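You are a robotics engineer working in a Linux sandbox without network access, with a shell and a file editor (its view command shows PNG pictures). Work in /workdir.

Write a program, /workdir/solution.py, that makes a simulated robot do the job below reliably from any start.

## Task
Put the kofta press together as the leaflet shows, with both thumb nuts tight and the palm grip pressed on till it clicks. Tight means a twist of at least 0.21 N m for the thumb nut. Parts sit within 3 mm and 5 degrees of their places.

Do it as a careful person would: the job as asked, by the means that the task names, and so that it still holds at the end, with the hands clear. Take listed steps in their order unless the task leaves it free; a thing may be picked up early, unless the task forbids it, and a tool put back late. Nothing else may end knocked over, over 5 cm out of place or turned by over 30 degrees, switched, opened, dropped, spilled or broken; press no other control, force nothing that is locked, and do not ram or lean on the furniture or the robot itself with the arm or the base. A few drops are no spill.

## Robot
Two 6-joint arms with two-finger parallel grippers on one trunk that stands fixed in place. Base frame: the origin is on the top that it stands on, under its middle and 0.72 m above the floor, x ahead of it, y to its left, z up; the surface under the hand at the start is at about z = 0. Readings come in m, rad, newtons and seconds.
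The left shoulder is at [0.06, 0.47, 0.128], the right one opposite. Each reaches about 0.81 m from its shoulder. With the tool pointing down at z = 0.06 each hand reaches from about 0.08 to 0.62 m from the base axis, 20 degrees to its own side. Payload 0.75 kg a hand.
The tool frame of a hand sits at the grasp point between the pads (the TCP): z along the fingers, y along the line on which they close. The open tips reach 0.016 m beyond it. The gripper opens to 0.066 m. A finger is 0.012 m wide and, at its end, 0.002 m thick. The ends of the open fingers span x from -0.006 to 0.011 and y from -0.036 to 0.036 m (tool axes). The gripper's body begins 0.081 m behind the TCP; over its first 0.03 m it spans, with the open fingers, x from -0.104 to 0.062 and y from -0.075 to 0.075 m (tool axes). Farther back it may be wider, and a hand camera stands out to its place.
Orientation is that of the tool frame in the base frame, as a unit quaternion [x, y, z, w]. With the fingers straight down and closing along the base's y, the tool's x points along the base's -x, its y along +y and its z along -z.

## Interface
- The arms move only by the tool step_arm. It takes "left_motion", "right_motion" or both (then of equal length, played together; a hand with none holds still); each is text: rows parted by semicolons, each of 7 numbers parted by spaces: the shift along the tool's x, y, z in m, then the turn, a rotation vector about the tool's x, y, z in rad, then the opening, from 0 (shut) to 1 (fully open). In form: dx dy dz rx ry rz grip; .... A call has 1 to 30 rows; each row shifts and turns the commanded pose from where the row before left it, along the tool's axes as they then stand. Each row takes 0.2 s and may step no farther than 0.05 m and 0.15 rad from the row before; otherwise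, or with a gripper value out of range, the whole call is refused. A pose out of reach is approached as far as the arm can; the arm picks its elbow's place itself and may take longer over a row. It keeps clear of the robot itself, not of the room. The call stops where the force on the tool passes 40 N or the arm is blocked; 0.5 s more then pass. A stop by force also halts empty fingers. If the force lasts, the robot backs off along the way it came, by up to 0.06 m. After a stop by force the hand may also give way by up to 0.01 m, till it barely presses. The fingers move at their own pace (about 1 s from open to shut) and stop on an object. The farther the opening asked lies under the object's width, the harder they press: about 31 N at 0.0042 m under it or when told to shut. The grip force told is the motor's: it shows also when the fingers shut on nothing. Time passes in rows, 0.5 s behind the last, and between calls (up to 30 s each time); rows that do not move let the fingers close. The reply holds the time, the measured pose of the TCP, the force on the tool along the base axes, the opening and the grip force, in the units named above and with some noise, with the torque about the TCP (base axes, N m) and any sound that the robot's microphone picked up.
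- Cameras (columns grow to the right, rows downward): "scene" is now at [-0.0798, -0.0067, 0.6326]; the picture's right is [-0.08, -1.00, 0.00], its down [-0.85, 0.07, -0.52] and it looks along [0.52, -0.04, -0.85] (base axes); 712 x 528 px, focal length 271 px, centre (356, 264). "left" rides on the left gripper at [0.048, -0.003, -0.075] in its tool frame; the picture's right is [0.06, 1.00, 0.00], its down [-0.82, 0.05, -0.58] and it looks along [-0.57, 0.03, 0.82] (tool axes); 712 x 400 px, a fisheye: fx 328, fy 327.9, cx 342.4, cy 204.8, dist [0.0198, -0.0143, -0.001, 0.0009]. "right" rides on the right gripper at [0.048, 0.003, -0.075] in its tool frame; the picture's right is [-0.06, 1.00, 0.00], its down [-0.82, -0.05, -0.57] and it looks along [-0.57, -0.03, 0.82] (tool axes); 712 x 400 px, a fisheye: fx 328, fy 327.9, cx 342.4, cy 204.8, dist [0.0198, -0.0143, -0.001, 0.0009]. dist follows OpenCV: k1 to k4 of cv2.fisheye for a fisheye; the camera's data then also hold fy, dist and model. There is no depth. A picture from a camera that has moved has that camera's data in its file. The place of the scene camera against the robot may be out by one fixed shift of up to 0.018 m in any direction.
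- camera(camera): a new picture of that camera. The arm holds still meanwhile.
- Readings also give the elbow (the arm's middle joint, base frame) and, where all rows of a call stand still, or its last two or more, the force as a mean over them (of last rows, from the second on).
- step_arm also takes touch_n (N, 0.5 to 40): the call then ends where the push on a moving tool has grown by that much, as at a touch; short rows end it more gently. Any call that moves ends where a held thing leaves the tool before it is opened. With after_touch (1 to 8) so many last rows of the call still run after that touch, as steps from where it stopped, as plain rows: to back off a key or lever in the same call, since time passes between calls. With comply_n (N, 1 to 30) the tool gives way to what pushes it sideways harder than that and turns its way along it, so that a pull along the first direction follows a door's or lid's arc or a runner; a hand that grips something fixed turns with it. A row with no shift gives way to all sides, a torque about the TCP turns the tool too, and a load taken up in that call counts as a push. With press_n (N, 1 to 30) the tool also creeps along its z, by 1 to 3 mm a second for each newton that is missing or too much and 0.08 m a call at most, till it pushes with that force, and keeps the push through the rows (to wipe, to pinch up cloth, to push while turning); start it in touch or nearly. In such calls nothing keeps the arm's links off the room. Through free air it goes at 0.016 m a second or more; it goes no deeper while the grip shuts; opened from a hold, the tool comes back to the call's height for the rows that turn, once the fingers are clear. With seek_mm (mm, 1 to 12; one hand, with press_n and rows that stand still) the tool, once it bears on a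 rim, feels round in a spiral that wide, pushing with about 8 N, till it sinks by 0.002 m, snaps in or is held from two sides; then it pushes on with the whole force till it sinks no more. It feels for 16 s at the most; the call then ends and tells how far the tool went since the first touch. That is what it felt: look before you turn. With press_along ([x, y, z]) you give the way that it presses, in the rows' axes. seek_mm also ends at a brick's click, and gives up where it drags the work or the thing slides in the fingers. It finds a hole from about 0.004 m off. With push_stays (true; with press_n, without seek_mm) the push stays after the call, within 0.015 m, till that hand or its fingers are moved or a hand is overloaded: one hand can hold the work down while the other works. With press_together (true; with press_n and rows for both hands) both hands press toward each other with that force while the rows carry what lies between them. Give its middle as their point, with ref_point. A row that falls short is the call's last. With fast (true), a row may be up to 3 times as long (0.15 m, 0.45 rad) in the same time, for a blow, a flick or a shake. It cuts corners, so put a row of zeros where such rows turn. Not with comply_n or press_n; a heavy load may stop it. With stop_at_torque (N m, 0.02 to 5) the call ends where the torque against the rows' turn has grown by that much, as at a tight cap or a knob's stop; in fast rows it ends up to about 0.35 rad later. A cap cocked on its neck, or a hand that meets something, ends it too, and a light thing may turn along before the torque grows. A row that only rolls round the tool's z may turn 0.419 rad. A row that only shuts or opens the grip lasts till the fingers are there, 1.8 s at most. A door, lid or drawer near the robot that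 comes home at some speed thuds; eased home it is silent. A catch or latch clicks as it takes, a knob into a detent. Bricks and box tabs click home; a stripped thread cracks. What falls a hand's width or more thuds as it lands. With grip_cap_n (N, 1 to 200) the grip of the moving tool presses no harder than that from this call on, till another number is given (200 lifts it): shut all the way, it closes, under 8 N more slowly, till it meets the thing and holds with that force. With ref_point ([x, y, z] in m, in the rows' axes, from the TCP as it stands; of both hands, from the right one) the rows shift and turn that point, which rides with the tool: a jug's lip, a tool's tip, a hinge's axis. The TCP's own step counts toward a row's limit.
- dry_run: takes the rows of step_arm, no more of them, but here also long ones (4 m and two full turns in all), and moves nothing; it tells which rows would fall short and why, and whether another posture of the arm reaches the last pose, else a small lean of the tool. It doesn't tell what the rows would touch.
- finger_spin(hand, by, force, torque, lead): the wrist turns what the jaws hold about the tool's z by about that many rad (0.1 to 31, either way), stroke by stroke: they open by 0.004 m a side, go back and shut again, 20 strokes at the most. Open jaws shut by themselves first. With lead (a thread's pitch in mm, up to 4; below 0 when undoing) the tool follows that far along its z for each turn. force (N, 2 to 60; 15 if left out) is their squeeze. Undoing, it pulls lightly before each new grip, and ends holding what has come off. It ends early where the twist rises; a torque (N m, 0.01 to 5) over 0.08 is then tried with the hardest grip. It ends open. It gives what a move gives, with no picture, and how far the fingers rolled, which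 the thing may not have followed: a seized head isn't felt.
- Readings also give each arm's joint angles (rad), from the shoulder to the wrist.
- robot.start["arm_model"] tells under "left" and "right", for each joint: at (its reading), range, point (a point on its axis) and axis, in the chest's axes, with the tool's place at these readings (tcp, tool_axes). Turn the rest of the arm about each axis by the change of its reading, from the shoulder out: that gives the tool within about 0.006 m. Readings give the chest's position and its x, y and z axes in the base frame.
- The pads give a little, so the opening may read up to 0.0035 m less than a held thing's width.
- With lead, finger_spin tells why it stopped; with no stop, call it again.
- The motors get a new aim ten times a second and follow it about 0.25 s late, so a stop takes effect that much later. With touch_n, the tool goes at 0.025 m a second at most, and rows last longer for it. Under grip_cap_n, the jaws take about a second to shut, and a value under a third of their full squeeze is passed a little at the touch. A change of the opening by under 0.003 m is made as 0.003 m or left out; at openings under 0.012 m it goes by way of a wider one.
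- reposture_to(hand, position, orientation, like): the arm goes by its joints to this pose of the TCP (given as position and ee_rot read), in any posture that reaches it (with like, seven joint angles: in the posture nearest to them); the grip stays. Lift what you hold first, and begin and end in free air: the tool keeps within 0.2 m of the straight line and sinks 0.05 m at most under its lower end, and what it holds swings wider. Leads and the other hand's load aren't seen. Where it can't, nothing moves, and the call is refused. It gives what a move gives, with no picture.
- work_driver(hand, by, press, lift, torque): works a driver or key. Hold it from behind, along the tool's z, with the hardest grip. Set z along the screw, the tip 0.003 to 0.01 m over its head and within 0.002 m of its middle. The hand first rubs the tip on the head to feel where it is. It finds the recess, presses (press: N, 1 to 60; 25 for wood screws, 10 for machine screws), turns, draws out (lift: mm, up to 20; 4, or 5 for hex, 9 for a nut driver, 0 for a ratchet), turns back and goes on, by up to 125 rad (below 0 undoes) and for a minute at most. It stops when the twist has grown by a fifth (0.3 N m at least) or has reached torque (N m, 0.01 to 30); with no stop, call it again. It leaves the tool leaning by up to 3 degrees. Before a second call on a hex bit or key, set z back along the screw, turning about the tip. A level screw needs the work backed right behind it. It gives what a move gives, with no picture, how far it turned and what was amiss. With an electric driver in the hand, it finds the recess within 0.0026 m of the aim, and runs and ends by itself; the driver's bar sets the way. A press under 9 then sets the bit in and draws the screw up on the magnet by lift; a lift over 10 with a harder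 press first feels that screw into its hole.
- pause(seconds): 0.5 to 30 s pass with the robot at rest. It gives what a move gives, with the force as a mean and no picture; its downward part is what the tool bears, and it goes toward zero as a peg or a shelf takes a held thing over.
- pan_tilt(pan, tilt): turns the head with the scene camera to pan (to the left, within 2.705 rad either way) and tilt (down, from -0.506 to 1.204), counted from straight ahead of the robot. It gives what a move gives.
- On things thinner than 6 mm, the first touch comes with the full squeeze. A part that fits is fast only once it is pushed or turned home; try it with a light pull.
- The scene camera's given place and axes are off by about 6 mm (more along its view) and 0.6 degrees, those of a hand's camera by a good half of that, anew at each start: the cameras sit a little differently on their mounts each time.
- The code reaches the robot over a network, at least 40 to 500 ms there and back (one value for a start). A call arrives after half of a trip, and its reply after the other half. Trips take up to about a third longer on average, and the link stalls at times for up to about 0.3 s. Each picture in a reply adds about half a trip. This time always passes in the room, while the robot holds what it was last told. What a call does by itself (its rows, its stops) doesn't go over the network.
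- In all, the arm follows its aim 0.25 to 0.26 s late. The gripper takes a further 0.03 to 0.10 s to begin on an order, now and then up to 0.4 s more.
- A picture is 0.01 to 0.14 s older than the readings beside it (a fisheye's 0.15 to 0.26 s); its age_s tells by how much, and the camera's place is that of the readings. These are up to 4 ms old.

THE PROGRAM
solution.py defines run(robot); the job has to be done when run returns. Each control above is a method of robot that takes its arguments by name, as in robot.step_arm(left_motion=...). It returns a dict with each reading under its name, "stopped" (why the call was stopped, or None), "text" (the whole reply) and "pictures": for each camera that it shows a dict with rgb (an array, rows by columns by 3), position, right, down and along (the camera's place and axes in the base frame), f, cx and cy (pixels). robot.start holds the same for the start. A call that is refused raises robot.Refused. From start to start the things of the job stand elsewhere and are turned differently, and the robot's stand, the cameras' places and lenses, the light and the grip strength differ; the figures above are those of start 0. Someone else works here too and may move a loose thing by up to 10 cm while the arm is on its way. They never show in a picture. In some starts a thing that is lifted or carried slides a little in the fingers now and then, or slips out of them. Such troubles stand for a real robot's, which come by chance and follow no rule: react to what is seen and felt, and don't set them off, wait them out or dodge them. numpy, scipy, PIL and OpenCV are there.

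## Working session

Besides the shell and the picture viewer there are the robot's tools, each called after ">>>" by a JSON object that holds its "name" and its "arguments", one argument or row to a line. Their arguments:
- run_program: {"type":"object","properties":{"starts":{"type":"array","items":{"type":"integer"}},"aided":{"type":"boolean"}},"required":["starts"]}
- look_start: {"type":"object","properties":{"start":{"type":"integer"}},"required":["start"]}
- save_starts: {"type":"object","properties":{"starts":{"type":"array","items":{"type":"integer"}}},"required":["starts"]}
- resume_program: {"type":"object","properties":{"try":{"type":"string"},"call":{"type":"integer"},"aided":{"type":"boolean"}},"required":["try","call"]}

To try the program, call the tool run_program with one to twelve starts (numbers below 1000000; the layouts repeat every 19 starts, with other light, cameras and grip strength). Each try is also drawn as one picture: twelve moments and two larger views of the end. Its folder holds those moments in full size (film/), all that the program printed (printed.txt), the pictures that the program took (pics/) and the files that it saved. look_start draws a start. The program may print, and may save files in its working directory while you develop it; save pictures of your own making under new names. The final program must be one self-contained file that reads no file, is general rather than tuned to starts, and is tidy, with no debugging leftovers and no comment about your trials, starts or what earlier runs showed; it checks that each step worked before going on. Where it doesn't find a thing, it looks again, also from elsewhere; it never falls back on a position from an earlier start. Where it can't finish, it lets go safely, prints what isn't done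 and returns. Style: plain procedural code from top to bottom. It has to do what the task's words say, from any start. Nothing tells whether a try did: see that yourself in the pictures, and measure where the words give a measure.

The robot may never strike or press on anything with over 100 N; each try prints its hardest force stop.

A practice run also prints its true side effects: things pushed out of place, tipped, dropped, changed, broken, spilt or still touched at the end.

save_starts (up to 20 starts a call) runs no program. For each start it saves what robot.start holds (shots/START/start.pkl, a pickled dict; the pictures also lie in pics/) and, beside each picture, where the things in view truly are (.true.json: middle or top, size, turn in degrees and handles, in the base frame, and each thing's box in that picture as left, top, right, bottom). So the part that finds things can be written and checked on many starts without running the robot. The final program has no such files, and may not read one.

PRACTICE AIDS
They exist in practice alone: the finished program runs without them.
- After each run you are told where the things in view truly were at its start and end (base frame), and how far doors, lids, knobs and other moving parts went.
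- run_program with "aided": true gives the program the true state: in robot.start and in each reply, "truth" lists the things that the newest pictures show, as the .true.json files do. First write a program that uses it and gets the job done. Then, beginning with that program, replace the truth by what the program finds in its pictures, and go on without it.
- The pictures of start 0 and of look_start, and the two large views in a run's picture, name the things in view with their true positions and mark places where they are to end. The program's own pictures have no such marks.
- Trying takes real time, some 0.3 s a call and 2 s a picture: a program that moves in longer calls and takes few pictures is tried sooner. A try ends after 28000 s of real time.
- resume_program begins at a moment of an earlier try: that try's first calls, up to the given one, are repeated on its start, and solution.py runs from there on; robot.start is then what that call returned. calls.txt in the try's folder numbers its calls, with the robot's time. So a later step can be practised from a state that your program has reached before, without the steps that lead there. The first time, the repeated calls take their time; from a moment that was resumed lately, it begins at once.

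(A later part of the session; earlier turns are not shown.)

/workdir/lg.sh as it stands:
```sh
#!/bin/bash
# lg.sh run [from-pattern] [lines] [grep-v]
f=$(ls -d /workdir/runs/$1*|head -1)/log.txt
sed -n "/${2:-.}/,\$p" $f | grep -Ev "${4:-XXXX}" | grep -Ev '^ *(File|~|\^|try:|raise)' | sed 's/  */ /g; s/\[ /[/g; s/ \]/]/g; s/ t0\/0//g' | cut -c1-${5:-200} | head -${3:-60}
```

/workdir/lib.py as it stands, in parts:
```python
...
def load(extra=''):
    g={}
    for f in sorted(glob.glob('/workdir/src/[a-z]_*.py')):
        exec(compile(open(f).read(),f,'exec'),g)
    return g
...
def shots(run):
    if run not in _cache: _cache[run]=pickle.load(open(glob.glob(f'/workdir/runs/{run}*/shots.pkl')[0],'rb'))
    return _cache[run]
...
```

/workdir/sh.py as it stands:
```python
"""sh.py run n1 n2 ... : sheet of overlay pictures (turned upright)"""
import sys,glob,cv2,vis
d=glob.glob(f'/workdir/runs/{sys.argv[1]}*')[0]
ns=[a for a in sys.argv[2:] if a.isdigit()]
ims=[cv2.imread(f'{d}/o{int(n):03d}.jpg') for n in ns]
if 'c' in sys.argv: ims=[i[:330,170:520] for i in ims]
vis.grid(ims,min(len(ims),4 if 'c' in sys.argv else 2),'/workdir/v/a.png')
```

>>> {"name": "run_program", "arguments": {
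  "starts": [0,2,3,5],
  "aided": true
}}

```text
start 0: the program ran to its end; ended at 2974 s after 1475 calls; force stops 0; side effects: none; picture: runs/018_start0/film.png
truly, at the start (base frame, m): press base middle [0.343, 0.095, 0.096], turned 116.0 degrees; drip cup middle [0.478, -0.216, 0.01], turned -94.0 degrees; leg sleeve middle [0.366, 0.428, 0.025], turned 159.0 degrees; leg sleeve middle [0.298, 0.338, 0.037], turned -17.0 degrees; ring cradle middle [0.397, 0.3, 0.02], turned -73.0 degrees; brass nozzle middle [0.181, 0.136, 0.022], turned -52.0 degrees; steel barrel middle [0.229, -0.361, 0.04], turned -124.0 degrees; piston middle [0.327, -0.197, 0.066], turned -39.0 degrees; barrel guide middle [0.318, -0.085, 0.009], turned 175.0 degrees; yoke bar middle [0.483, 0.326, 0.02], turned -73.0 degrees; thumb nut middle [0.476, 0.066, 0.007], turned -165.0 degrees; thumb nut middle [0.238, -0.06, 0.007], turned -123.0 degrees; palm grip middle [0.501, 0.171, 0.014], turned 151.0 degrees; wooden rest middle [0.435, 0.312, 0.008], turned -73.0 degrees; drying board middle [0.252, 0.364, 0.022], turned -77.0 degrees; leaflet middle [0.671, 0.357, 0.133], turned -93.0 degrees
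truly, at the end (base frame, m): press base middle [0.305, 0.137, 0.096], turned 107.0 degrees; drip cup middle [0.305, 0.137, 0.026], turned -1.0 degrees; leg sleeve middle [0.324, 0.077, 0.041], turned 10.0 degrees; leg sleeve middle [0.287, 0.195, 0.041], turned 55.0 degrees; ring cradle middle [0.306, 0.137, 0.07], turned -73.0 degrees; brass nozzle middle [0.306, 0.137, 0.068], turned -94.0 degrees; steel barrel middle [0.306, 0.137, 0.118], turned 159.0 degrees; piston middle [0.306, 0.137, 0.144], turned -23.0 degrees; barrel guide middle [0.306, 0.136, 0.162], turned 176.0 degrees; yoke bar middle [0.133, 0.195, 0.004], turned -89.0 degrees; thumb nut middle [0.476, 0.066, 0.007], turned -165.0 degrees; thumb nut middle [0.238, -0.06, 0.007], turned -123.0 degrees; palm grip middle [0.501, 0.171, 0.014], turned 151.0 degrees; drying board middle [0.252, 0.364, 0.022], turned -77.0 degrees
Trouble: the barrel is not where it was
Trouble: the base is not where it was
Trouble: no free way for the right arm
Trouble: no free way for the right arm
Trouble: no free way for the right arm
Trouble: the yoke isn't in its place
Trouble: the yoke isn't in its place
Trouble: the yoke isn't in its place
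Trouble: the yoke isn't in its place
Trouble: the yoke isn't in its place
Trouble: the yoke isn't in its place
Not done: fitting the yoke, fitting the nut, fitting the nut 2, tightening the nuts, pressing on the palm grip
cpu 1005

start 2: the program ran to its end; ended at 2193 s after 1283 calls; force stops 0; side effects: none; picture: runs/018_start2/film.png
truly, at the start (base frame, m): press base middle [0.286, -0.105, 0.096], turned 93.0 degrees; drip cup middle [0.449, 0.084, 0.01], turned 179.0 degrees; leg sleeve middle [0.055, 0.202, 0.025], turned -92.0 degrees; leg sleeve middle [0.414, -0.034, 0.025], turned -115.0 degrees; ring cradle middle [0.256, 0.248, 0.02], turned -71.0 degrees; brass nozzle middle [0.358, 0.077, 0.022], turned 81.0 degrees; steel barrel middle [0.167, -0.128, 0.04], turned -152.0 degrees; piston middle [0.498, -0.068, 0.066], turned 67.0 degrees; barrel guide middle [0.148, -0.343, 0.009], turned 7.0 degrees; yoke bar middle [0.341, 0.277, 0.02], turned -71.0 degrees; thumb nut middle [0.283, 0.088, 0.007], turned 68.0 degrees; thumb nut middle [0.336, -0.283, 0.007], turned -177.0 degrees; palm grip middle [0.153, -0.265, 0.014], turned -104.0 degrees; wooden rest middle [0.294, 0.261, 0.008], turned -71.0 degrees; leaflet middle [0.616, 0.245, 0.133], turned -88.0 degrees; drying board middle [0.108, 0.232, 0.022], turned -76.0 degrees
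truly, at the end (base frame, m): press base middle [0.286, -0.105, 0.096], turned 92.0 degrees; drip cup middle [0.286, -0.105, 0.026], turned 122.0 degrees; leg sleeve middle [0.284, -0.043, 0.041], turned 141.0 degrees; leg sleeve middle [0.288, -0.167, 0.041], turned -91.0 degrees; ring cradle middle [0.286, -0.105, 0.07], turned -88.0 degrees; brass nozzle middle [0.286, -0.104, 0.068], turned 70.0 degrees; steel barrel middle [0.286, -0.105, 0.118], turned -163.0 degrees; piston middle [0.286, -0.105, 0.144], turned 95.0 degrees; barrel guide middle [0.286, -0.105, 0.159], turned 74.0 degrees; yoke bar middle [0.286, -0.105, 0.172], turned 92.0 degrees; thumb nut middle [0.284, -0.043, 0.182], turned -90.0 degrees; thumb nut middle [0.289, -0.167, 0.183], turned -128.0 degrees; palm grip middle [0.286, -0.105, 0.212], turned -95.0 degrees; wooden rest middle [0.294, 0.26, 0.008], turned -71.0 degrees
Trouble: there is no way to set the yoke down
solution.py:2024: RuntimeWarning: invalid value encountered in arccos
  def ang(T): return f"tilt {np.degrees(np.arccos(-T[2,2])):.0f}"
Trouble: the nuts don't get tight
Trouble: the nuts don't get tight
The press is assembled.
cpu 187

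start 3: the program ran to its end; ended at 1516 s after 654 calls; force stops 0; side effects: none; picture: runs/018_start3/film.png
truly, at the start (base frame, m): press base middle [0.291, -0.099, 0.096], turned 70.0 degrees; drip cup middle [0.605, -0.152, 0.01], turned -73.0 degrees; leg sleeve middle [0.498, -0.037, 0.025], turned 113.0 degrees; leg sleeve middle [0.533, -0.101, 0.025], turned -157.0 degrees; ring cradle middle [0.431, 0.174, 0.02], turned -68.0 degrees; brass nozzle middle [0.173, 0.334, 0.022], turned -12.0 degrees; steel barrel middle [0.472, -0.321, 0.04], turned 87.0 degrees; piston middle [0.192, -0.275, 0.066], turned -57.0 degrees; barrel guide middle [0.297, -0.475, 0.009], turned -52.0 degrees; yoke bar middle [0.515, 0.207, 0.02], turned -68.0 degrees; thumb nut middle [0.469, -0.431, 0.007], turned 91.0 degrees; thumb nut middle [0.32, -0.32, 0.007], turned -108.0 degrees; palm grip middle [0.648, -0.372, 0.014], turned 145.0 degrees; drying board middle [0.255, 0.194, 0.022], turned -69.0 degrees; wooden rest middle [0.468, 0.189, 0.008], turned -68.0 degrees; leaflet middle [0.708, 0.199, 0.133], turned -84.0 degrees
truly, at the end (base frame, m): press base middle [0.291, -0.099, 0.096], turned 70.0 degrees; drip cup middle [0.291, -0.1, 0.026], turned 87.0 degrees; leg sleeve middle [0.27, -0.157, 0.041], turned 146.0 degrees; leg sleeve middle [0.313, -0.04, 0.041], turned -147.0 degrees; ring cradle middle [0.291, -0.099, 0.07], turned -110.0 degrees; brass nozzle middle [0.291, -0.099, 0.068], turned -167.0 degrees; steel barrel middle [0.29, -0.1, 0.118], turned 124.0 degrees; piston middle [0.295, -0.096, 0.173], turned -65.0 degrees; barrel guide middle [0.112, -0.036, 0.009], turned 132.0 degrees; yoke bar middle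 [0.514, 0.208, 0.02], turned -68.0 degrees; thumb nut middle [0.469, -0.431, 0.007], turned 91.0 degrees; thumb nut middle [0.32, -0.32, 0.007], turned -108.0 degrees; palm grip middle [0.648, -0.372, 0.014], turned 145.0 degrees
Trouble: the cup is not where it was
Trouble: the piston isn't in its place
Trouble: the right arm was stopped: stopped in row 4 (right hand): the held thing left the tool; the commanded pose is now the measured one
Trouble: no free way for the right arm
Trouble: no free way for the right arm
Trouble: no free way for the right arm
Trouble: no free way for the right arm
Trouble: no free way for the right arm
Not done: fitting the guide, fitting the yoke, fitting the nut, fitting the nut 2, tightening the nuts, pressing on the palm grip
cpu 229

start 5: the program ran to its end; ended at 1257 s after 650 calls; force stops 0; side effects: none; picture: runs/018_start5/film.png
truly, at the start (base frame, m): press base middle [0.415, 0.064, 0.096], turned -90.0 degrees; drip cup middle [0.487, -0.112, 0.01], turned -152.0 degrees; leg sleeve middle [0.469, 0.473, 0.025], turned -41.0 degrees; leg sleeve middle [0.289, -0.007, 0.025], turned 71.0 degrees; ring cradle middle [0.438, 0.326, 0.02], turned -89.0 degrees; brass nozzle middle [0.25, 0.171, 0.022], turned -62.0 degrees; steel barrel middle [0.567, -0.011, 0.04], turned 34.0 degrees; piston middle [0.612, -0.225, 0.066], turned 63.0 degrees; barrel guide middle [0.415, -0.295, 0.009], turned -116.0 degrees; yoke bar middle [0.528, 0.327, 0.02], turned -89.0 degrees; thumb nut middle [0.259, 0.046, 0.007], turned 152.0 degrees; thumb nut middle [0.426, -0.208, 0.007], turned 101.0 degrees; palm grip middle [0.191, -0.262, 0.014], turned -67.0 degrees; wooden rest middle [0.478, 0.327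, 0.008], turned -89.0 degrees; drying board middle [0.325, 0.39, 0.022], turned -90.0 degrees
truly, at the end (base frame, m): press base middle [0.367, 0.119, 0.096], turned -125.0 degrees; drip cup middle [0.367, 0.119, 0.026], turned -126.0 degrees; leg sleeve middle [0.403, 0.169, 0.041], turned -46.0 degrees; leg sleeve middle [0.331, 0.069, 0.041], turned 61.0 degrees; ring cradle middle [0.367, 0.119, 0.07], turned -125.0 degrees; brass nozzle middle [0.367, 0.119, 0.068], turned -67.0 degrees; steel barrel middle [0.368, 0.12, 0.118], turned -137.0 degrees; piston middle [0.367, 0.119, 0.144], turned -3.0 degrees; barrel guide middle [0.367, 0.119, 0.195], turned 165.0 degrees; yoke bar middle [0.528, 0.327, 0.02], turned -89.0 degrees; thumb nut middle [0.259, 0.046, 0.007], turned 152.0 degrees; thumb nut middle [0.426, -0.208, 0.007], turned 101.0 degrees; palm grip middle [0.191, -0.262, 0.014], turned -67.0 degrees; drying board middle [0.325, 0.39, 0.022], turned -90.0 degrees
Trouble: the base is not where it was
Trouble: the base is not where it was
Trouble: the base is not where it was
Trouble: no free way for the right arm
Trouble: the left arm was stopped: stopped in row 4 (left hand): the held thing left the tool; the commanded pose is now the measured one
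Trouble: there is no way to set the guide down
Trouble: there is no way to set the guide down
Trouble: there is no way to set the guide down
, W.x))] if load else []
                                ~~~~~~~~^^^^^^
KeyError: 'guide'

cpu 151
```

```bash
cd /workdir; for s in 0 2 3 5; do echo == $s; ./lg.sh 018_start$s ASSEMBLE 70 "steer|travel|pic |grip [0-9]|twist|LET_GO|LOWER|SET_DOWN|LOCATE|roll" 130; done
```

```text
== 0
 60 ASSEMBLE cup
 60 TOW -0.062 4 right []
 60 DRAG right
 99 PICK cup right tilt 0 q=[0.5 0.6 1.4 -0. 1.2 0.] cpu 41 real 326
 132 PICK cup left tilt 0 q=[1.3 0.5 1.5 -0. 1.1 0.] cpu 46 real 400
 165 ASSEMBLE sleeve
 168 PICK sleeve left tilt 50 q=[0.5 0.5 1.7 -0. 1.8 -0.] cpu 57 real 481
 212 ASSEMBLE sleeve 2
 214 PICK sleeve 2 left tilt 50 q=[0.1 0.7 1.5 0.1 1.9 0.1] cpu 64 real 583
 259 ASSEMBLE cradle
 262 PICK cradle left tilt 0 q=[0.5 0.3 1.9 -0. 1. -0.1] cpu 72 real 691
 303 ASSEMBLE nozzle
 306 PICK nozzle left tilt 0 q=[1.2 0.2 2. 0. 1. 0.1] cpu 85 real 800
 341 ASSEMBLE barrel
 346 PICK barrel right tilt 50 q=[0.6 0.3 2. 0. 1.7 0.] cpu 91 real 904
 349 TROUBLE the barrel is not where it was
 349 TROUBLE the barrel is not where it was
 349 RECOVER 
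 352 REVIEW_TABLE 
 354 ASSEMBLE barrel
 357 PICK barrel right tilt 50 q=[0.4 0.4 1.8 0.5 1.7 0.5] cpu 96 real 940
 386 ASSEMBLE piston
 389 PICK piston right tilt 56 q=[1.1 0.6 1.4 -0.6 1.9 2.4] cpu 105 real 1035
 404 TROUBLE the base is not where it was
 404 TROUBLE the base is not where it was
 404 RECOVER 
 407 PUT_ASIDE right
 423 REVIEW_TABLE 
 423 TROUBLE no free way for the right arm
 423 TROUBLE no free way for the right arm
 423 RECOVER 
 425 REVIEW_TABLE 
 425 TROUBLE no free way for the right arm
 425 TROUBLE no free way for the right arm
 425 RECOVER 
 427 REVIEW_TABLE 
 427 TROUBLE no free way for the right arm
 427 TROUBLE no free way for the right arm
 427 ASSEMBLE piston
 430 PICK piston left tilt 30 q=[1.4 0.7 1. -0.1 0.9 0.2] cpu 115 real 1134
 470 ASSEMBLE guide
 475 PICK guide left tilt 20 q=[1.1 0.8 1.1 -0. 0.9 0.1] cpu 124 real 1274
 517 PICK guide left tilt 0 q=[0.9 0.2 1.5 -0. 1.4 -0.1] cpu 129 real 1395
 555 PICK guide left tilt 0 q=[0.9 0.2 1.5 -0. 1.4 -0.1] cpu 135 real 1499
 593 PICK guide left tilt 0 q=[0.9 0.2 1.5 0. 1.4 -0.1] cpu 141 real 1600
 631 ASSEMBLE yoke
 633 PICK yoke left tilt 0 q=[0.3 0.5 1.5 -0. 1.1 -0.2] cpu 168 real 1718
 663 PICK yoke left tilt 0 q=[1.3 0. 2.3 -0. 0.8 -0.] cpu 202 real 1825
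 689 PICK yoke left tilt 0 q=[1.3 0. 2.3 -0. 0.8 -0.] cpu 237 real 1913
 715 PICK yoke left tilt 0 q=[1.3 0. 2.3 -0. 0.8 -0.] cpu 265 real 1989
 742 PICK yoke left tilt 0 q=[1.3 0. 2.3 -0. 0.8 -0.] cpu 288 real 2058
 766 TROUBLE the yoke isn't in its place
 766 RECOVER 
 769 REVIEW_TABLE 
 772 ASSEMBLE yoke
 775 PICK yoke left tilt 0 q=[1.3 0. 2.3 -0. 0.8 -0.] cpu 314 real 2144
 802 PICK yoke left tilt 0 q=[1.3 0. 2.3 -0. 0.8 -0.] cpu 344 real 2222
 830 PICK yoke left tilt 0 q=[1.3 0. 2.3 -0. 0.8 -0.] cpu 375 real 2305
 859 PICK yoke left tilt 0 q=[1.3 0. 2.3 -0. 0.8 -0.] cpu 401 real 2378
 886 PICK yoke left tilt 0 q=[1.3 0. 2.3 -0. 0.8 -0.] cpu 434 real 2460
 910 TROUBLE the yoke isn't in its place
 910 RECOVER 
 913 REVIEW_TABLE 
 916 ASSEMBLE yoke
 919 PICK yoke left tilt 0 q=[1.3 0. 2.3 -0. 0.8 -0.] cpu 461 real 2556
 945 PICK yoke left tilt 0 q=[1.3 0. 2.3 -0. 0.8 -0.] cpu 493 real 2632
 973 PICK yoke left tilt 0 q=[1.3 0. 2.3 -0. 0.8 -0.] cpu 523 real 2713
 999 PICK yoke left tilt 0 q=[1.3 0. 2.3 0. 0.8 -0.] cpu 553 real 2787
1025 PICK yoke left tilt 0 q=[1.3 0. 2.3 -0. 0.8 -0.] cpu 579 real 2857
1049 TROUBLE the yoke isn't in its place
== 2
 57 ASSEMBLE cup
 59 PICK cup left tilt 0 q=[0.8 0.8 1. -0. 1.3 -0.] cpu 30 real 218
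 88 PICK cup right tilt 0 q=[1.4 0.6 1.4 -0. 1.1 0.1] cpu 35 real 275
 125 ASSEMBLE sleeve
 130 PICK sleeve left tilt 50 q=[1.5 0.5 1.8 0.1 1.7 0.1] cpu 44 real 383
 175 ASSEMBLE sleeve 2
 180 PICK sleeve 2 right tilt 30 q=[0.9 0.5 1.5 -0.1 0.6 0.2] cpu 54 real 508
 221 ASSEMBLE cradle
 226 PICK cradle left tilt 0 q=[0.9 0. 2.3 -0. 0.9 -0.1] cpu 63 real 620
 257 PICK cradle right tilt 0 q=[1.4 0.6 1.5 -0. 1.1 0.3] cpu 72 real 696
 297 ASSEMBLE nozzle
 302 PICK nozzle right tilt 40 q=[1.3 0.8 1.1 -0.7 1. -1.8] cpu 82 real 809
 341 ASSEMBLE barrel
 343 PICK barrel right tilt 0 q=[1.3 0.1 1.9 -0. 1.1 -0.] cpu 90 real 915
 373 ASSEMBLE piston
 375 PICK piston right tilt 30 q=[0.7 0.5 1.3 0. 0.8 -0.1] cpu 98 real 983
 409 ASSEMBLE guide
 411 PICK guide right tilt 10 q=[1. -0.2 2.6 -0. 0.9 -0.] cpu 107 real 1085
 450 >> step_arm ['the right tool went since the first touch: [0.0002, 0.0035, -0.0175]', 'stopped in row 3 (right hand): the held
 458 ASSEMBLE yoke
 463 PICK yoke left tilt 40 q=[0.6 0.6 1.5 -0. 1.7 -0.1] cpu 115 real 1264
 474 TROUBLE there is no way to set the yoke down
 474 TROUBLE there is no way to set the yoke down
 474 RECOVER 
 476 PUT_ASIDE left
 493 REVIEW_TABLE 
 495 ASSEMBLE yoke
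 497 PICK yoke left tilt 40 q=[0.4 0.5 1.8 -0.4 1.5 2.7] cpu 123 real 1330
 532 ASSEMBLE nut
 537 PICK nut right tilt 0 q=[0.6 0.2 2.1 -0. 0.9 0.1] cpu 131 real 1442
 565 ASSEMBLE nut 2
 570 PICK nut 2 right tilt 20 q=[1.2 0.8 1.1 0. 0.9 -0.1] cpu 136 real 1526
 600 RUN_DOWN nut
 653 RUN_DOWN nut 2
 706 >> step_arm ['stopped in row 8 (right hand): the torque grew by the amount asked; the commanded pose is now the measured one'
 708 TIGHTEN nut 2
 743 tight nut 2 (0.22, 0.8500000000000002)
 743 TIGHTEN nut
 802 tight nut (0.21, 2.1100000000000008)
 802 TIGHTEN nut 2
 826 tight nut 2 (0.43, 0.26999999999999996)
 826 TIGHTEN nut
 848 tight nut (0.23, 0.29)
 848 TIGHTEN nut 2
 872 tight nut 2 (0.43, 0.3600000000000001)
 872 TIGHTEN nut
 916 tight nut (0.36, 0.6700000000000003)
 916 TIGHTEN nut 2
 938 tight nut 2 (0.43, 0.38000000000000006)
 938 TIGHTEN nut
 955 tight nut (0.4, 0.13)
 955 RECOVER 
 958 REVIEW_TABLE 
 961 TIGHTEN nut 2
 983 tight nut 2 (0.46, 0.36000000000000004)
 983 TIGHTEN nut
1011 tight nut (0.29, 0.6200000000000001)
1011 TIGHTEN nut 2
1031 tight nut 2 (0.45, 0.34)
1031 TIGHTEN nut
1053 tight nut (0.29, 0.22999999999999995)
1053 TIGHTEN nut 2
1073 tight nut 2 (0.4, 0.34)
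1073 TIGHTEN nut
1096 tight nut (0.33, 0.24999999999999994)
1096 TIGHTEN nut 2
1117 tight nut 2 (0.46, 0.36000000000000004)
1117 TIGHTEN nut
1133 tight nut (0.4, 0.11000000000000001)
1133 RECOVER 
== 3
 57 ASSEMBLE cup
 61 PICK cup right tilt 40 q=[0.7 0.8 1.1 -0.7 0.9 -1.8] cpu 32 real 244
 64 TROUBLE the cup is not where it was
 64 TROUBLE the cup is not where it was
 64 RECOVER 
 67 REVIEW_TABLE 
 70 ASSEMBLE cup
 73 PICK cup right tilt 40 q=[0.8 0.9 1. -0.7 0.8 -2.] cpu 35 real 280
 109 ASSEMBLE sleeve
 111 PICK sleeve right tilt 30 q=[0.6 0.6 1.4 0.1 0.7 -0.2] cpu 46 real 384
 152 ASSEMBLE sleeve 2
 154 PICK sleeve 2 right tilt 30 q=[0.8 0.7 1.3 -0. 0.7 0.] cpu 53 real 494
 197 ASSEMBLE cradle
 202 PICK cradle left tilt 0 q=[0.7 0.5 1.5 0. 1.1 0.] cpu 66 real 629
 228 PICK cradle right tilt 0 q=[1.3 0.7 1.3 -0. 1.2 0.6] cpu 76 real 702
 271 ASSEMBLE nozzle
 276 PICK nozzle left tilt 50 q=[0.8 0.3 2.2 0. 1.6 0.] cpu 88 real 851
 313 ASSEMBLE barrel
 317 PICK barrel right tilt 0 q=[0.4 0.4 1.6 -0. 1.2 0.1] cpu 95 real 984
 348 ASSEMBLE piston
 351 PICK piston right tilt 0 q=[1. -0.3 2.3 -0. 1.1 -0.1] cpu 104 real 1088
 381 >> step_arm ['the right tool went since the first touch: [0.0011, 0.0012, -0.0078]', 'stopped in row 3 (right hand): it sank 
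 393 PICK piston right tilt 10 q=[1. 0.1 1.3 -0. 1.5 0.1] cpu 126 real 1278
 421 >> step_arm ['the right tool went since the first touch: [-0.0013, 0.001, -0.0054]', 'stopped in row 3 (right hand): it sank 
 433 PICK piston right tilt 10 q=[1. 0.2 1.3 -0. 1.5 0.1] cpu 142 real 1450
 463 >> step_arm ['the right tool went since the first touch: [-0.0011, 0.0024, -0.0065]', 'stopped in row 3 (right hand): it sank
 475 PICK piston right tilt 10 q=[1. 0.2 1.4 -0. 1.5 0.1] cpu 158 real 1628
 505 >> step_arm ['the right tool went since the first touch: [0.0018, 0.0036, -0.0063]', 'stopped in row 3 (right hand): it sank 
 517 PICK piston right tilt 10 q=[1. 0.2 1.3 -0. 1.5 0.1] cpu 175 real 1809
 547 >> step_arm ['the right tool went since the first touch: [0.0004, 0.0005, -0.0147]']
 559 TROUBLE the piston isn't in its place
 559 RECOVER 
 562 REVIEW_TABLE 
 565 ASSEMBLE piston
 565 ASSEMBLE guide
 567 PICK guide right tilt 0 q=[-0. -0.1 2.5 0. 0.8 -0.] cpu 187 real 2012
 598 >> step_arm ['stopped in row 4 (right hand): the held thing left the tool; the commanded pose is now the measured one']
 598 TROUBLE the right arm was stopped: stopped in row 4 (right hand): the held thing left the tool; the commanded pose is now the
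 598 TROUBLE the right arm was stopped: stopped in row 4 (right hand): the held thing left the tool; the commanded pose is now the
 598 TROUBLE the right arm was stopped: stopped in row 4 (right hand): the held thing left the tool; the commanded pose is now the
 598 RECOVER 
 605 REVIEW_TABLE 
 608 ASSEMBLE guide
 612 PICK guide right tilt 0 q=[1.5 0.4 1.7 0. 1. 0.9] cpu 195 real 2176
 612 TROUBLE no free way for the right arm
 612 TROUBLE no free way for the right arm
 612 RECOVER 
 615 REVIEW_TABLE 
 618 ASSEMBLE guide
 621 PICK guide right tilt 0 q=[1.5 0.4 1.7 0. 1. 0.9] cpu 202 real 2209
 621 TROUBLE no free way for the right arm
 621 TROUBLE no free way for the right arm
 621 RECOVER 
 624 REVIEW_TABLE 
 627 ASSEMBLE guide
 630 PICK guide right tilt 0 q=[1.5 0.4 1.7 0. 1. 0.9] cpu 208 real 2244
 630 TROUBLE no free way for the right arm
 630 TROUBLE no free way for the right arm
 630 RECOVER 
 633 REVIEW_TABLE 
 636 ASSEMBLE guide
 639 PICK guide right tilt 0 q=[1.5 0.4 1.7 0. 1. 0.9] cpu 214 real 2278
 639 TROUBLE no free way for the right arm
 639 TROUBLE no free way for the right arm
 639 RECOVER 
 642 REVIEW_TABLE 
 645 ASSEMBLE guide
 648 PICK guide right tilt 0 q=[1.5 0.4 1.7 -0. 1. 0.9] cpu 223 real 2313
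 648 TROUBLE no free way for the right arm
 648 TROUBLE no free way for the right arm
== 5
 61 ASSEMBLE cup
 61 TOW -0.062 7 right []
 61 DRAG right
 98 PICK cup right tilt 10 q=[0.7 0.7 1.1 0. 1.1 -0.1] cpu 38 real 308
 133 PICK cup left tilt 0 q=[1.3 0.3 1.9 0. 1. -0.] cpu 43 real 384
 167 ASSEMBLE sleeve
 170 PICK sleeve left tilt 50 q=[-0.3 0.8 1.3 0.6 1.8 0.7] cpu 54 real 467
 217 ASSEMBLE sleeve 2
 219 PICK sleeve 2 left tilt 30 q=[1.2 0.4 1.7 -0.5 0.7 1.1] cpu 62 real 570
 261 ASSEMBLE cradle
 263 PICK cradle left tilt 0 q=[0.3 0.3 1.8 0. 1. -0.4] cpu 69 real 654
 305 ASSEMBLE nozzle
 308 PICK nozzle left tilt 0 q=[1. 0.2 2. 0. 1. -0.3] cpu 79 real 758
 343 ASSEMBLE barrel
 348 PICK barrel right tilt 50 q=[0.7 0.8 1. 0.6 0.5 -0.8] cpu 85 real 858
 361 TROUBLE the base is not where it was
 361 TROUBLE the base is not where it was
 361 RECOVER 
 364 PUT_ASIDE right
 380 REVIEW_TABLE 
 383 ASSEMBLE barrel
 386 PICK barrel left tilt 30 q=[1.4 0.7 1.1 0.1 0.8 -0.2] cpu 94 real 956
 404 TROUBLE the base is not where it was
 404 TROUBLE the base is not where it was
 404 RECOVER 
 406 PUT_ASIDE left
 425 REVIEW_TABLE 
 428 ASSEMBLE barrel
 431 PICK barrel left tilt 0 q=[1.3 0.1 2. -0. 1.1 0.] cpu 104 real 1089
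 459 ASSEMBLE piston
 464 PICK piston right tilt 56 q=[0.7 0.7 1.1 -1.1 1.1 1.7] cpu 114 real 1176
 477 TROUBLE the base is not where it was
 477 TROUBLE the base is not where it was
 477 RECOVER 
 480 PUT_ASIDE right
 496 REVIEW_TABLE 
 496 TROUBLE no free way for the right arm
 496 TROUBLE no free way for the right arm
 496 RECOVER 
 499 REVIEW_TABLE 
 502 ASSEMBLE piston
 505 PICK piston left tilt 30 q=[1.5 0.6 1.2 0.1 0.8 -0.1] cpu 123 real 1274
 543 ASSEMBLE guide
 547 PICK guide right tilt 50 q=[0.2 0.8 1.3 0.5 1.7 -2.5] cpu 131 real 1392
 582 >> step_arm ['the right tool went since the first touch: [0.0011, 0.0006, -0.0061]', 'stopped in row 3 (right hand): it sank 
 598 PICK guide left tilt 10 q=[0.8 0.2 1.4 0. 1.3 -0.1] cpu 141 real 1556
 628 >> step_arm ['stopped in row 4 (left hand): the held thing left the tool; the commanded pose is now the measured one']
 628 TROUBLE the left arm was stopped: stopped in row 4 (left hand): the held thing left the tool; the commanded pose is now the m
 628 TROUBLE the left arm was stopped: stopped in row 4 (left hand): the held thing left the tool; the commanded pose is now the m
 628 TROUBLE the left arm was stopped: stopped in row 4 (left hand): the held thing left the tool; the commanded pose is now the m
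 628 RECOVER 
 630 PUT_ASIDE left
 633 TROUBLE there is no way to set the guide down
 633 TROUBLE there is no way to set the guide down
 633 TROUBLE there is no way to set the guide down
 633 RECOVER 
 635 PUT_ASIDE left
 637 TROUBLE there is no way to set the guide down
 637 TROUBLE there is no way to set the guide down
 637 TROUBLE there is no way to set the guide down
 637 RECOVER 
 639 PUT_ASIDE left
 641 TROUBLE there is no way to set the guide down
 641 TROUBLE there is no way to set the guide down
 641 TROUBLE there is no way to set the guide down
 641 ASSEMBLE guide
 648 SWEEP_FOR guide
 650 Traceback (most recent call last):
 while steps and succeeds(*steps[0][1:]):
 step(*arguments)
```

View /workdir/runs/018_start2/film.png

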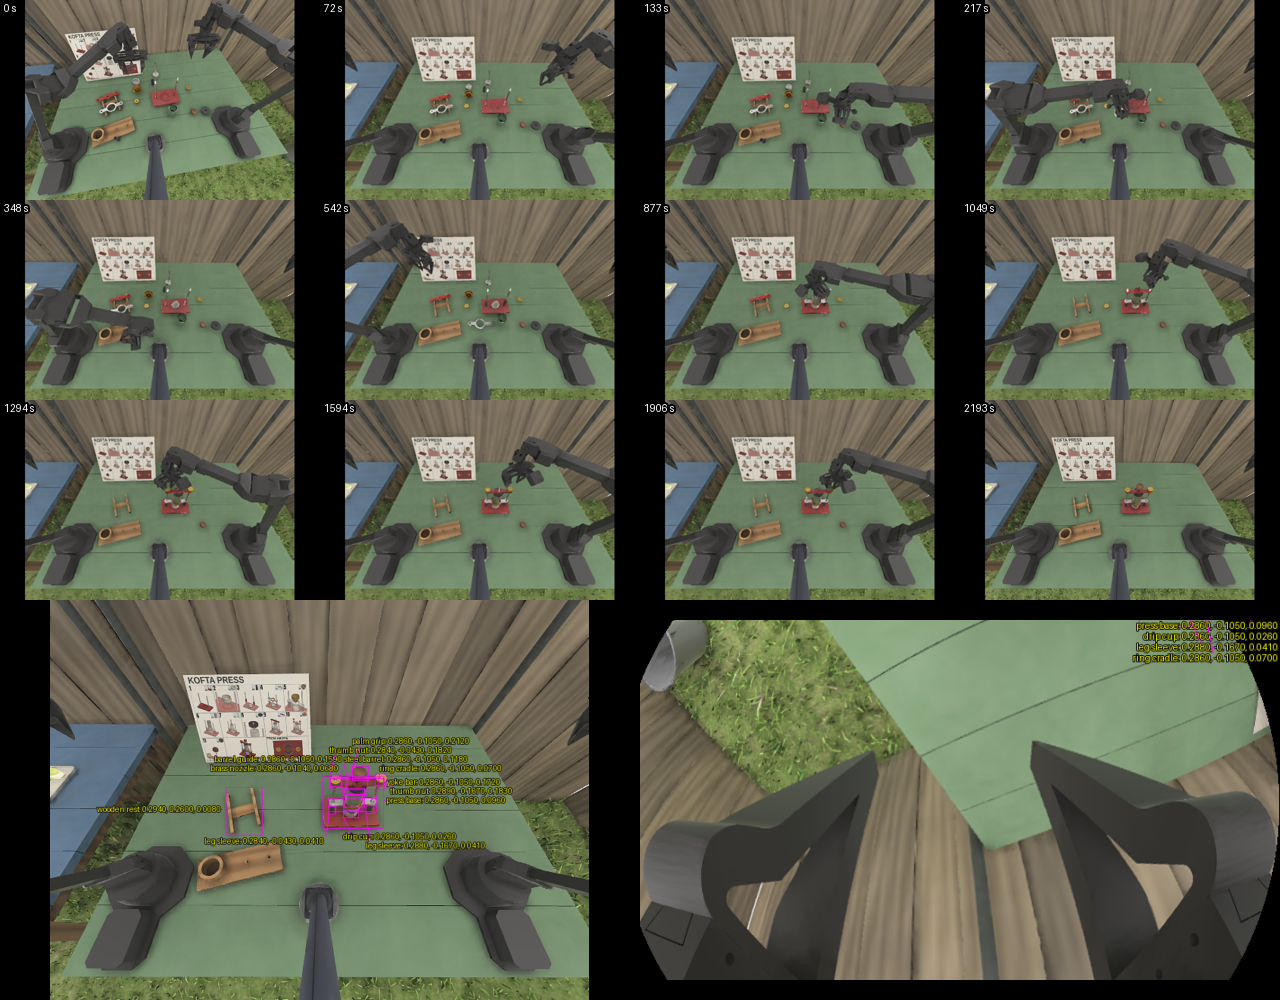

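```bash
cd /workdir && ./lg.sh 018_start3 "ASSEMBLE piston" 62 "" 170
```

```text
 348 ASSEMBLE piston
 348 LOCATE piston
 350 travel right [136.1 -344.2 181.7] tilt 0 miss [-0.1 0.5 -3.5]
 351 pic 87 right base:0.87 e[-6 0 0]; piston:0.80 e[-5 -1 0];
 351 PICK piston right tilt 0 q=[1. -0.3 2.3 -0. 1.1 -0.1] cpu 104 real 1088
 352 travel right [188.6 -272.6 138.1] tilt 0 miss [0.7 0.6 -0.7]
 353 pic 88 right base:0.87 e[-6 0 0]; piston:0.79 e[-5 -1 0];
 354 steer z=128.1 miss [-1. -0.1 -1.6 0.1 -0.1 0.1] trim [1 0 10 1 -16 -1] F [0 1 2]
 355 steer z=121.1 miss [-1.1 -0.1 -0.8 0.1 -0.1 0.1] trim [3 -1 12 1 -18 0] F [0 0 2]
 356 pic 89 right base:0.86 e[-6 0 0]; piston:0.74 e[-5 -1 0];
 357 steer z=117.1 miss [-0. 0. -0.1 0.1 -0. -0.1] trim [3 -1 13 1 -18 1] F [0 0 2]
 358 steer z=107.1 miss [0.4 0.8 -0.6 0. -0. -0.1] trim [3 0 12 1 -20 2] F [1 0 2]
 359 steer z=103.1 miss [0.5 1.1 -0.1 -0.1 -0. -0.1] trim [4 3 10 0 -20 4] F [0 0 2]
 360 grip 0 -> 8.8 31.0N
 361 steer z=146.8 miss [2.1 0.1 -0.3 -0.3 0.2 0.2] trim [4 3 10 0 -20 4] F [1 -1 -3]
 362 pic 90 right piston:0.75 e[-5 -1 0] L[0.3 -0.2 -0.7 0.1 0.1 -0.]; base:0.52 e[-6 0 0];
 362 SET_DOWN right
 364 travel right [286.8 -97.1 278.9] tilt 0 miss [-1.2 -2.7 3.]
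 365 pic 91 right piston:0.74 e[-7 0 1] t1/1 L[0.3 -0.3 -0.6 0.2 0.2 -0.]; base:0.95 e[-6 0 0];
 366 steer z=271.0 miss [-0.2 -2.4 2.2 -0. 0.1 0.1] trim [-2 -12 17 3 -16 -2] F [4 7 3]
 367 steer z=267.0 miss [-0.2 -0.3 0.3 0.1 0. 0.2] trim [-2 -13 18 4 -17 -4] F [4 6 3]
 368 pic 92 right piston:0.74 e[-6 0 1] L[0.3 -0.3 -0.6 0.2 0.2 -0.]; base:0.90 e[-6 0 0];
 369 steer z=265.0 miss [-0.3 -0.6 -0.6 -0.1 0.2 0.2] trim [-2 -14 20 5 -17 -6] F [3 6 4]
 370 pic 93 right piston:0.77 e[-6 0 0] L[0.3 -0.3 -0.5 0.2 0.2 -0.]; base:0.93 e[-6 0 0];
 370 LOWER right
 371 steer z=255.0 miss [-0.3 -0.2 -0.2 -0.1 0.1 0.2] trim [-2 -14 20 5 -17 -6] F [5 7 2]
 372 steer z=251.0 miss [-0.1 0.1 -1.8 -0.4 0.2 0.2] trim [-2 -14 20 5 -17 -6] F [4 7 4]
 373 steer z=239.0 miss [1.1 2.1 -13.1 -1.5 1. 0.1] trim [-2 -10 21 5 -17 -7] F [0 0 9]
 374 steer z=254.1 miss [0. -0.4 3.7 0.5 -0.3 0.] trim [-2 -10 21 5 -17 -7] F [-2 -5 -6]
 375 pic 94 right piston:0.72 e[-7 0 0] L[-0.7 -0.4 -0.6 0.3 -0.4 -0.]; base:0.92 e[-6 0 0];
 376 grip 0 -> 9.2 7.3N
 377 steer z=238.1 miss [0.2 -0.1 -6. -0.9 0.4 0.] trim [-2 -10 21 5 -17 -7] F [2 4 8]
 378 steer z=226.1 miss [0.8 1.1 -8.1 -1. 0.5 -0.] trim [-2 -10 21 5 -17 -7] F [3 4 9]
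 379 steer z=236.1 miss [0.8 0.9 2.1 0.4 -0.3 -0.] trim [-2 -10 21 5 -17 -7] F [-3 -4 -3]
 380 pic 95 right piston:0.00 e[-7 0 -15] L[-0.7 -0.4 -0.6 0.3 -0.4 -0.]; base:0.88 e[-6 0 0];
 381 >> step_arm ['the right tool went since the first touch: [0.0011, 0.0012, -0.0078]', 'stopped in row 3 (right hand): it sank and bears again, or is held from two sid
 381 twist 0.0 F [-0.4 -0.7 -0.8] 9.5
 382 pic 96 right piston:0.71 e[-6 -1 -1] t2/2 L[2.3 -0.3 -22.5 0.2 1.8 -0.]; base:0.95 e[-6 0 0];
 383 steer z=213.6 miss [0.3 0.7 -6.4 -1.2 0.5 -0.2] trim [-2 -10 21 5 -17 -7] F [4 5 8]
 384 steer z=221.9 miss [1.4 2.2 1.6 -0. -0.2 -0.3] trim [-2 -10 21 5 -17 -7] F [-3 -4 -4]
 385 pic 97 right piston:0.77 e[-6 0 0] L[-1.4 -0.1 -5.7 0. -0.3 -0.]; base:0.84 e[-6 0 0];
 385 LET_GO right
 387 pic 98 right piston:0.79 e[-6 0 0] L[0.7 -0.3 -0.2 0.2 0.6 -0.]; base:0.86 e[-6 0 0];
 388 grip 26 -> 25.5 0.0N
 389 steer z=248.4 miss [1.4 2. 4.7 0.1 -0.1 -0.2] trim [-2 -10 21 5 -17 -7] F [-2 -4 -2]
 390 pic 99 right base:0.79 e[-6 0 0]; piston:0.73 e[-6 1 0] t0/1 L[-0.4 -0. -3.6 0.4 0.1 -0.];
 391 steer z=248.7 miss [1.3 1. 2.8 -0.4 -0. -0.4] trim [-2 -10 21 5 -17 -7] F [3 5 1]
 391 LOCATE piston
 392 travel right [252.7 -146.1 274.7] tilt 0 miss [0.7 0.6 1.4]
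 393 pic 100 right base:0.84 e[-6 0 0]; piston:0.78 e[-6 0 1] t0/1 L[-0.5 -0.1 -3.3 0.4 0.2 -0.];
 393 PICK piston right tilt 10 q=[1. 0.1 1.3 -0. 1.5 0.1] cpu 126 real 1278
 394 travel right [283.4 -103.1 284.5] tilt 10 miss [-1.3 1.6 2.8]
 395 pic 101 right base:0.88 e[-6 0 0]; piston:0.71 e[-6 1 0] t0/1 L[-0.4 -0. -3.4 0.4 0.2 -0.];
 396 steer z=274.5 miss [-0.4 -1. -0.6 -0.1 -0. -0.1] trim [2 -4 1 2 -4 -1] F [3 4 3]
 397 steer z=267.6 miss [0.4 -0.8 -0.7 -0.1 0. -0.2] trim [1 -5 2 2 -4 1] F [3 5 3]
 398 pic 102 right base:0.79 e[-6 0 0]; piston:0.77 e[-6 1 0] t1/1 L[-0.4 -0.1 -3.5 0.5 0.2 -0.];
 399 steer z=263.5 miss [0.4 -0.6 -0.4 -0.1 0. -0.2] trim [1 -5 3 1 -4 2] F [1 3 2]
 400 steer z=253.7 miss [0.2 0.1 -1.4 -0.1 -0. 0.2] trim [1 -4 4 0 -5 1] F [0 0 2]
 401 steer z=249.7 miss [0.2 0.1 -0.5 -0. 0.1 -0.1] trim [1 -3 4 0 -5 1] F [1 1 2]
 402 grip 0 -> 8.5 31.4N
 403 steer z=281.7 miss [0.2 0.5 3.1 0.7 -0.4 -0.] trim [1 -3 4 0 -5 1] F [-3 -5 -6]
 404 pic 103 right piston:0.79 e[-6 0 0] t0/1 L[-0.9 -0.2 0.1 0.1 -0.7 -0.1]; base:0.80 e[-6 0 0];
```

```bash
cd /workdir && python sh.py 018_start3 91 93 94 96 98 99 100 101 c
```

```text
(no output)
```

View /workdir/v/a.png

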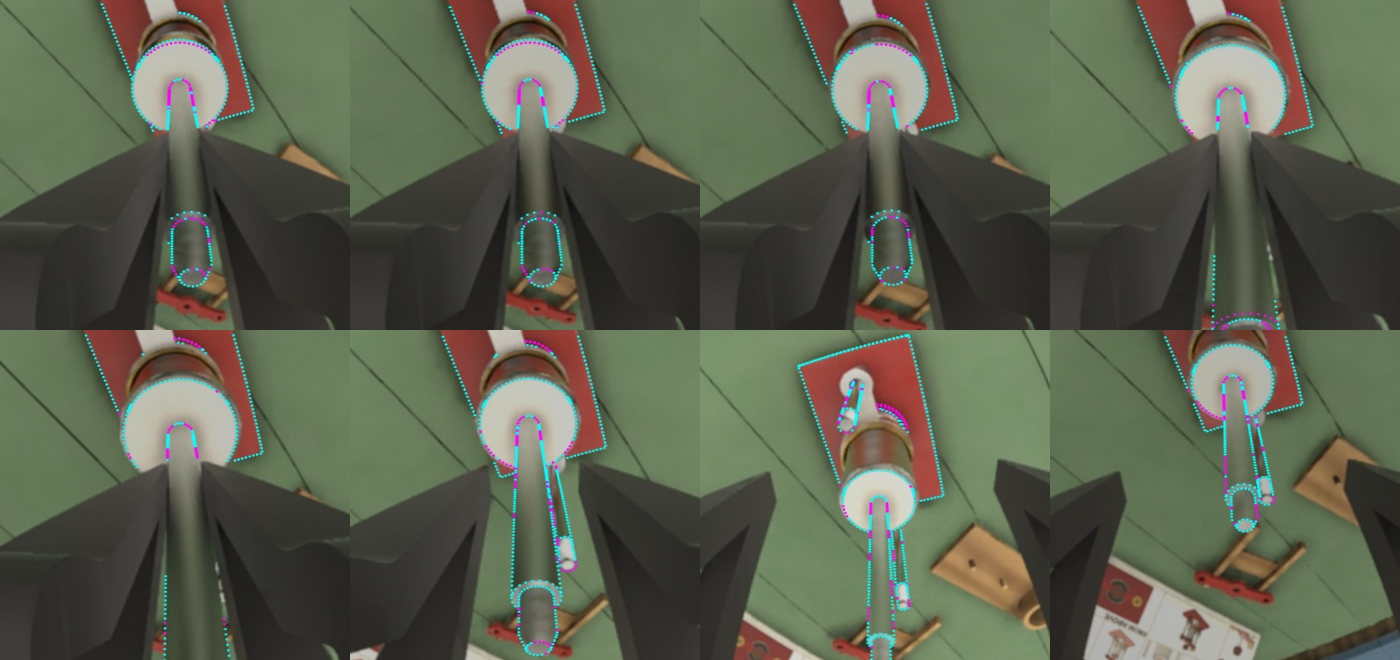

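```bash
cd /workdir && cat > tr.py <<'E'
"""tr.py run names n1 n2 ..: truth relative to base"""
import sys,glob,pickle,numpy as np
d=glob.glob(f'/workdir/runs/{sys.argv[1]}*')[0]
S={s['n']:s for s in pickle.load(open(d+'/shots.pkl','rb'))}
for n in sys.argv[3:]:
    T=S[int(n)]['truth'] or []
    b=[t for t in T if t['name']=='press base']
    out=[]
    for t in T:
        if any(k in t['name'] for k in sys.argv[2].split(',')) and b:
            c=(np.array(t['centre'])-b[0]['centre'])*1000; c[2]=t['centre'][2]*1000
            out.append(f"{t['name'].split()[-1]} {np.round(c,1)} t{t['tilt']}")
    print(n,'; '.join(out))
E
python - <<'E'
import pickle
S=pickle.load(open('/workdir/runs/018_start3/shots.pkl','rb'))
print([t for t in S[98]['truth'] if 'piston' in t['name']])
E
python tr.py 018_start3 "piston,barrel,nozzle,cradle" 91 93 94 95 96 97 98 99 100 101 104 105 106 107 108 109; ./lg.sh 018_start2 "PICK piston" 40 "" 150 | tail -26
```

```text
[{'name': 'piston', 'centre': [0.291, -0.1, 0.212], 'size': [0.045, 0.045, 0.132], 'yaw': -63.0, 'tilt': 1, 'foot_top_z': [0.146, 0.278]}]
91 cradle [ 1. -1. 70.] t0; nozzle [ 1.  0. 68.] t0; barrel [  1.   1. 118.] t0; piston [  2.   2. 240.] t1; guide [   6. -376.    9.] t0
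93 cradle [ 1. -1. 70.] t0; nozzle [ 1.  0. 68.] t0; barrel [  1.   1. 118.] t0; piston [  1.   0. 230.] t0; guide [   6. -376.    9.] t0
94 cradle [ 1. -1. 70.] t0; nozzle [ 1.  0. 68.] t0; barrel [  1.   0. 118.] t1; piston [  1.   0. 215.] t0; guide [   6. -376.    9.] t0
95 cradle [ 1. -1. 70.] t0; nozzle [ 1.  0. 68.] t0; barrel [  0.   0. 118.] t0; piston [  0.  -1. 214.] t0; guide [   6. -376.    9.] t0
96 cradle [ 1. -1. 70.] t0; nozzle [ 1.  0. 68.] t0; barrel [  0.   0. 118.] t0; piston [  2.   2. 213.] t2; guide [   6. -376.    9.] t0
97 cradle [ 1. -1. 70.] t0; nozzle [ 1.  0. 68.] t0; barrel [  0.  -1. 118.] t1; piston [ -1.  -2. 212.] t0; guide [   6. -376.    9.] t0
98 cradle [ 1. -1. 70.] t0; nozzle [ 1.  0. 68.] t0; barrel [  0.  -1. 118.] t1; piston [ -1.  -1. 212.] t0; guide [   6. -376.    9.] t0
99 cradle [ 1. -1. 70.] t0; nozzle [ 1.  0. 68.] t0; barrel [  0.   0. 118.] t0; piston [  0.  -1. 212.] t1; guide [   6. -376.    9.] t0
100 cradle [ 1. -1. 70.] t0; nozzle [ 1.  0. 68.] t0; barrel [  0.   0. 118.] t0; piston [  0.  -1. 212.] t1; guide [   6. -376.    9.] t0
101 cradle [ 1. -1. 70.] t0; nozzle [ 1.  0. 68.] t0; barrel [  0.   0. 118.] t0; piston [  0.  -1. 212.] t1; guide [   6. -376.    9.] t0
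104 cradle [ 1. -1. 70.] t0; nozzle [ 1. -1. 68.] t0; barrel [  0.  -2. 149.] t0; piston [  0.  -2. 243.] t1; guide [   6. -376.    9.] t0
105 cradle [ 1. -1. 70.] t0; nozzle [ 1. -1. 68.] t0; barrel [  0.   0. 134.] t0; piston [  0.   1. 228.] t0; guide [   6. -376.    9.] t0
106 cradle [ 1. -1. 70.] t0; nozzle [ 1. -1. 68.] t0; barrel [  0.  -1. 134.] t0; piston [  0.   0. 228.] t0; guide [   6. -376.    9.] t0
107 cradle [ 1. -1. 70.] t0; nozzle [ 0. -1. 68.] t0; barrel [  0.  -2. 118.] t0; piston [  0.  -1. 212.] t0; guide [   6. -376.    9.] t0
108 cradle [ 1. -1. 70.] t0; nozzle [ 0. -1. 68.] t0; barrel [  0.  -2. 118.] t0; piston [  0.  -3. 212.] t0; guide [   6. -376.    9.] t0
109 cradle [ 0. -1. 70.] t0; nozzle [ 0. -1. 68.] t0; barrel [  0.   0. 118.] t0; piston [  0.   1. 209.] t1; guide [   6. -376.    9.] t0
 388 pic 96 right piston:0.76 e[-1 4 1] L[-0.4 -0.2 -0.4 0. -0.1 -0.1]; base:0.80 e[-1 4 0];
 389 steer z=272.0 miss [0. 0.1 0.3 0.1 0. -0.4] trim [-4 -3 -8 7 2 -4] F [0 1 2]
 390 steer z=268.0 miss [0.2 0.2 -1.9 0. -0.1 0.1] trim [-4 -3 -5 8 -2 -5] F [1 2 1]
 391 pic 97 right piston:0.75 e[-1 4 0] L[-0.4 -0.2 -0.5 0.1 -0.1 -0.2]; base:0.75 e[-1 4 0];
 392 steer z=266.0 miss [-0.2 -0.5 0.4 -0.2 0.2 0.3] trim [-5 -3 -7 10 1 -9] F [1 1 2]
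 393 pic 98 right piston:0.73 e[-1 4 1] L[-0.4 -0.2 -0.4 0.1 -0.1 -0.2]; base:0.71 e[-1 4 0];
 393 LOWER right
 394 steer z=256.0 miss [0.4 -0.3 -0.1 -0.1 -0. -0.2] trim [-5 -3 -7 10 1 -9] F [2 4 2]
 395 steer z=252.0 miss [0.2 -0.4 0.3 -0.1 -0. -0.1] trim [-5 -3 -7 10 1 -9] F [1 2 1]
 396 steer z=240.0 miss [-0.2 -0.1 0.6 -0. 0.2 -0.] trim [-6 -2 -8 11 3 -9] F [2 2 1]
 397 steer z=228.0 miss [-0.2 -0.5 1. 0.1 -0.2 -0.] trim [-6 -3 -7 10 3 -9] F [-1 0 2]
 398 steer z=216.0 miss [0.1 -0.3 -0.7 0.1 0.2 -0.2] trim [-6 -3 -6 11 2 -8] F [0 1 1]
 399 steer z=204.0 miss [-0.3 -0. 0.3 0.1 -0. -0.2] trim [-6 -4 -6 10 2 -7] F [0 1 2]
 400 steer z=192.0 miss [-0.4 0. 0.5 0.1 -0.2 -0.] trim [-5 -5 -5 9 1 -6] F [1 1 2]
 401 steer z=180.0 miss [-1.2 -0.7 -0.9 -0.1 -0. 0.1] trim [-4 -5 -4 9 0 -6] F [0 0 7]
 402 steer z=178.5 miss [-1.2 -0.8 -2.4 -0.1 -0. 0.1] trim [-4 -5 -4 9 0 -6] F [1 0 7]
 402 LET_GO right
 404 pic 99 right piston:0.74 e[-2 4 1] L[-0.2 -0.1 -0.7 0. -0. -0.1]; base:0.81 e[-1 4 0];
 405 grip 26 -> 25.5 0.1N
 406 steer z=211.6 miss [1.1 1.5 1.7 0.3 -0.3 0.1] trim [-4 -5 -4 9 0 -6] F [1 0 -3]
 407 pic 100 right base:0.74 e[-1 4 0]; piston:0.81 e[-1 4 1] L[0.1 -0.8 1.8 -0. 0.2 -0.];
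 408 steer z=244.2 miss [1.4 0.6 2.8 0. -0.1 -0.] trim [-4 -5 -4 9 0 -6] F [0 0 -3]
 409 steer z=278.3 miss [1.2 1.3 1.2 0.1 -0.3 -0.1] trim [-4 -5 -4 9 0 -6] F [-2 -3 -2]
 409 ASSEMBLE guide
 409 LOCATE guide
 410 travel right [79.2 -430.8 235.7] tilt 0 miss [1.9 0.9 1.8]
```

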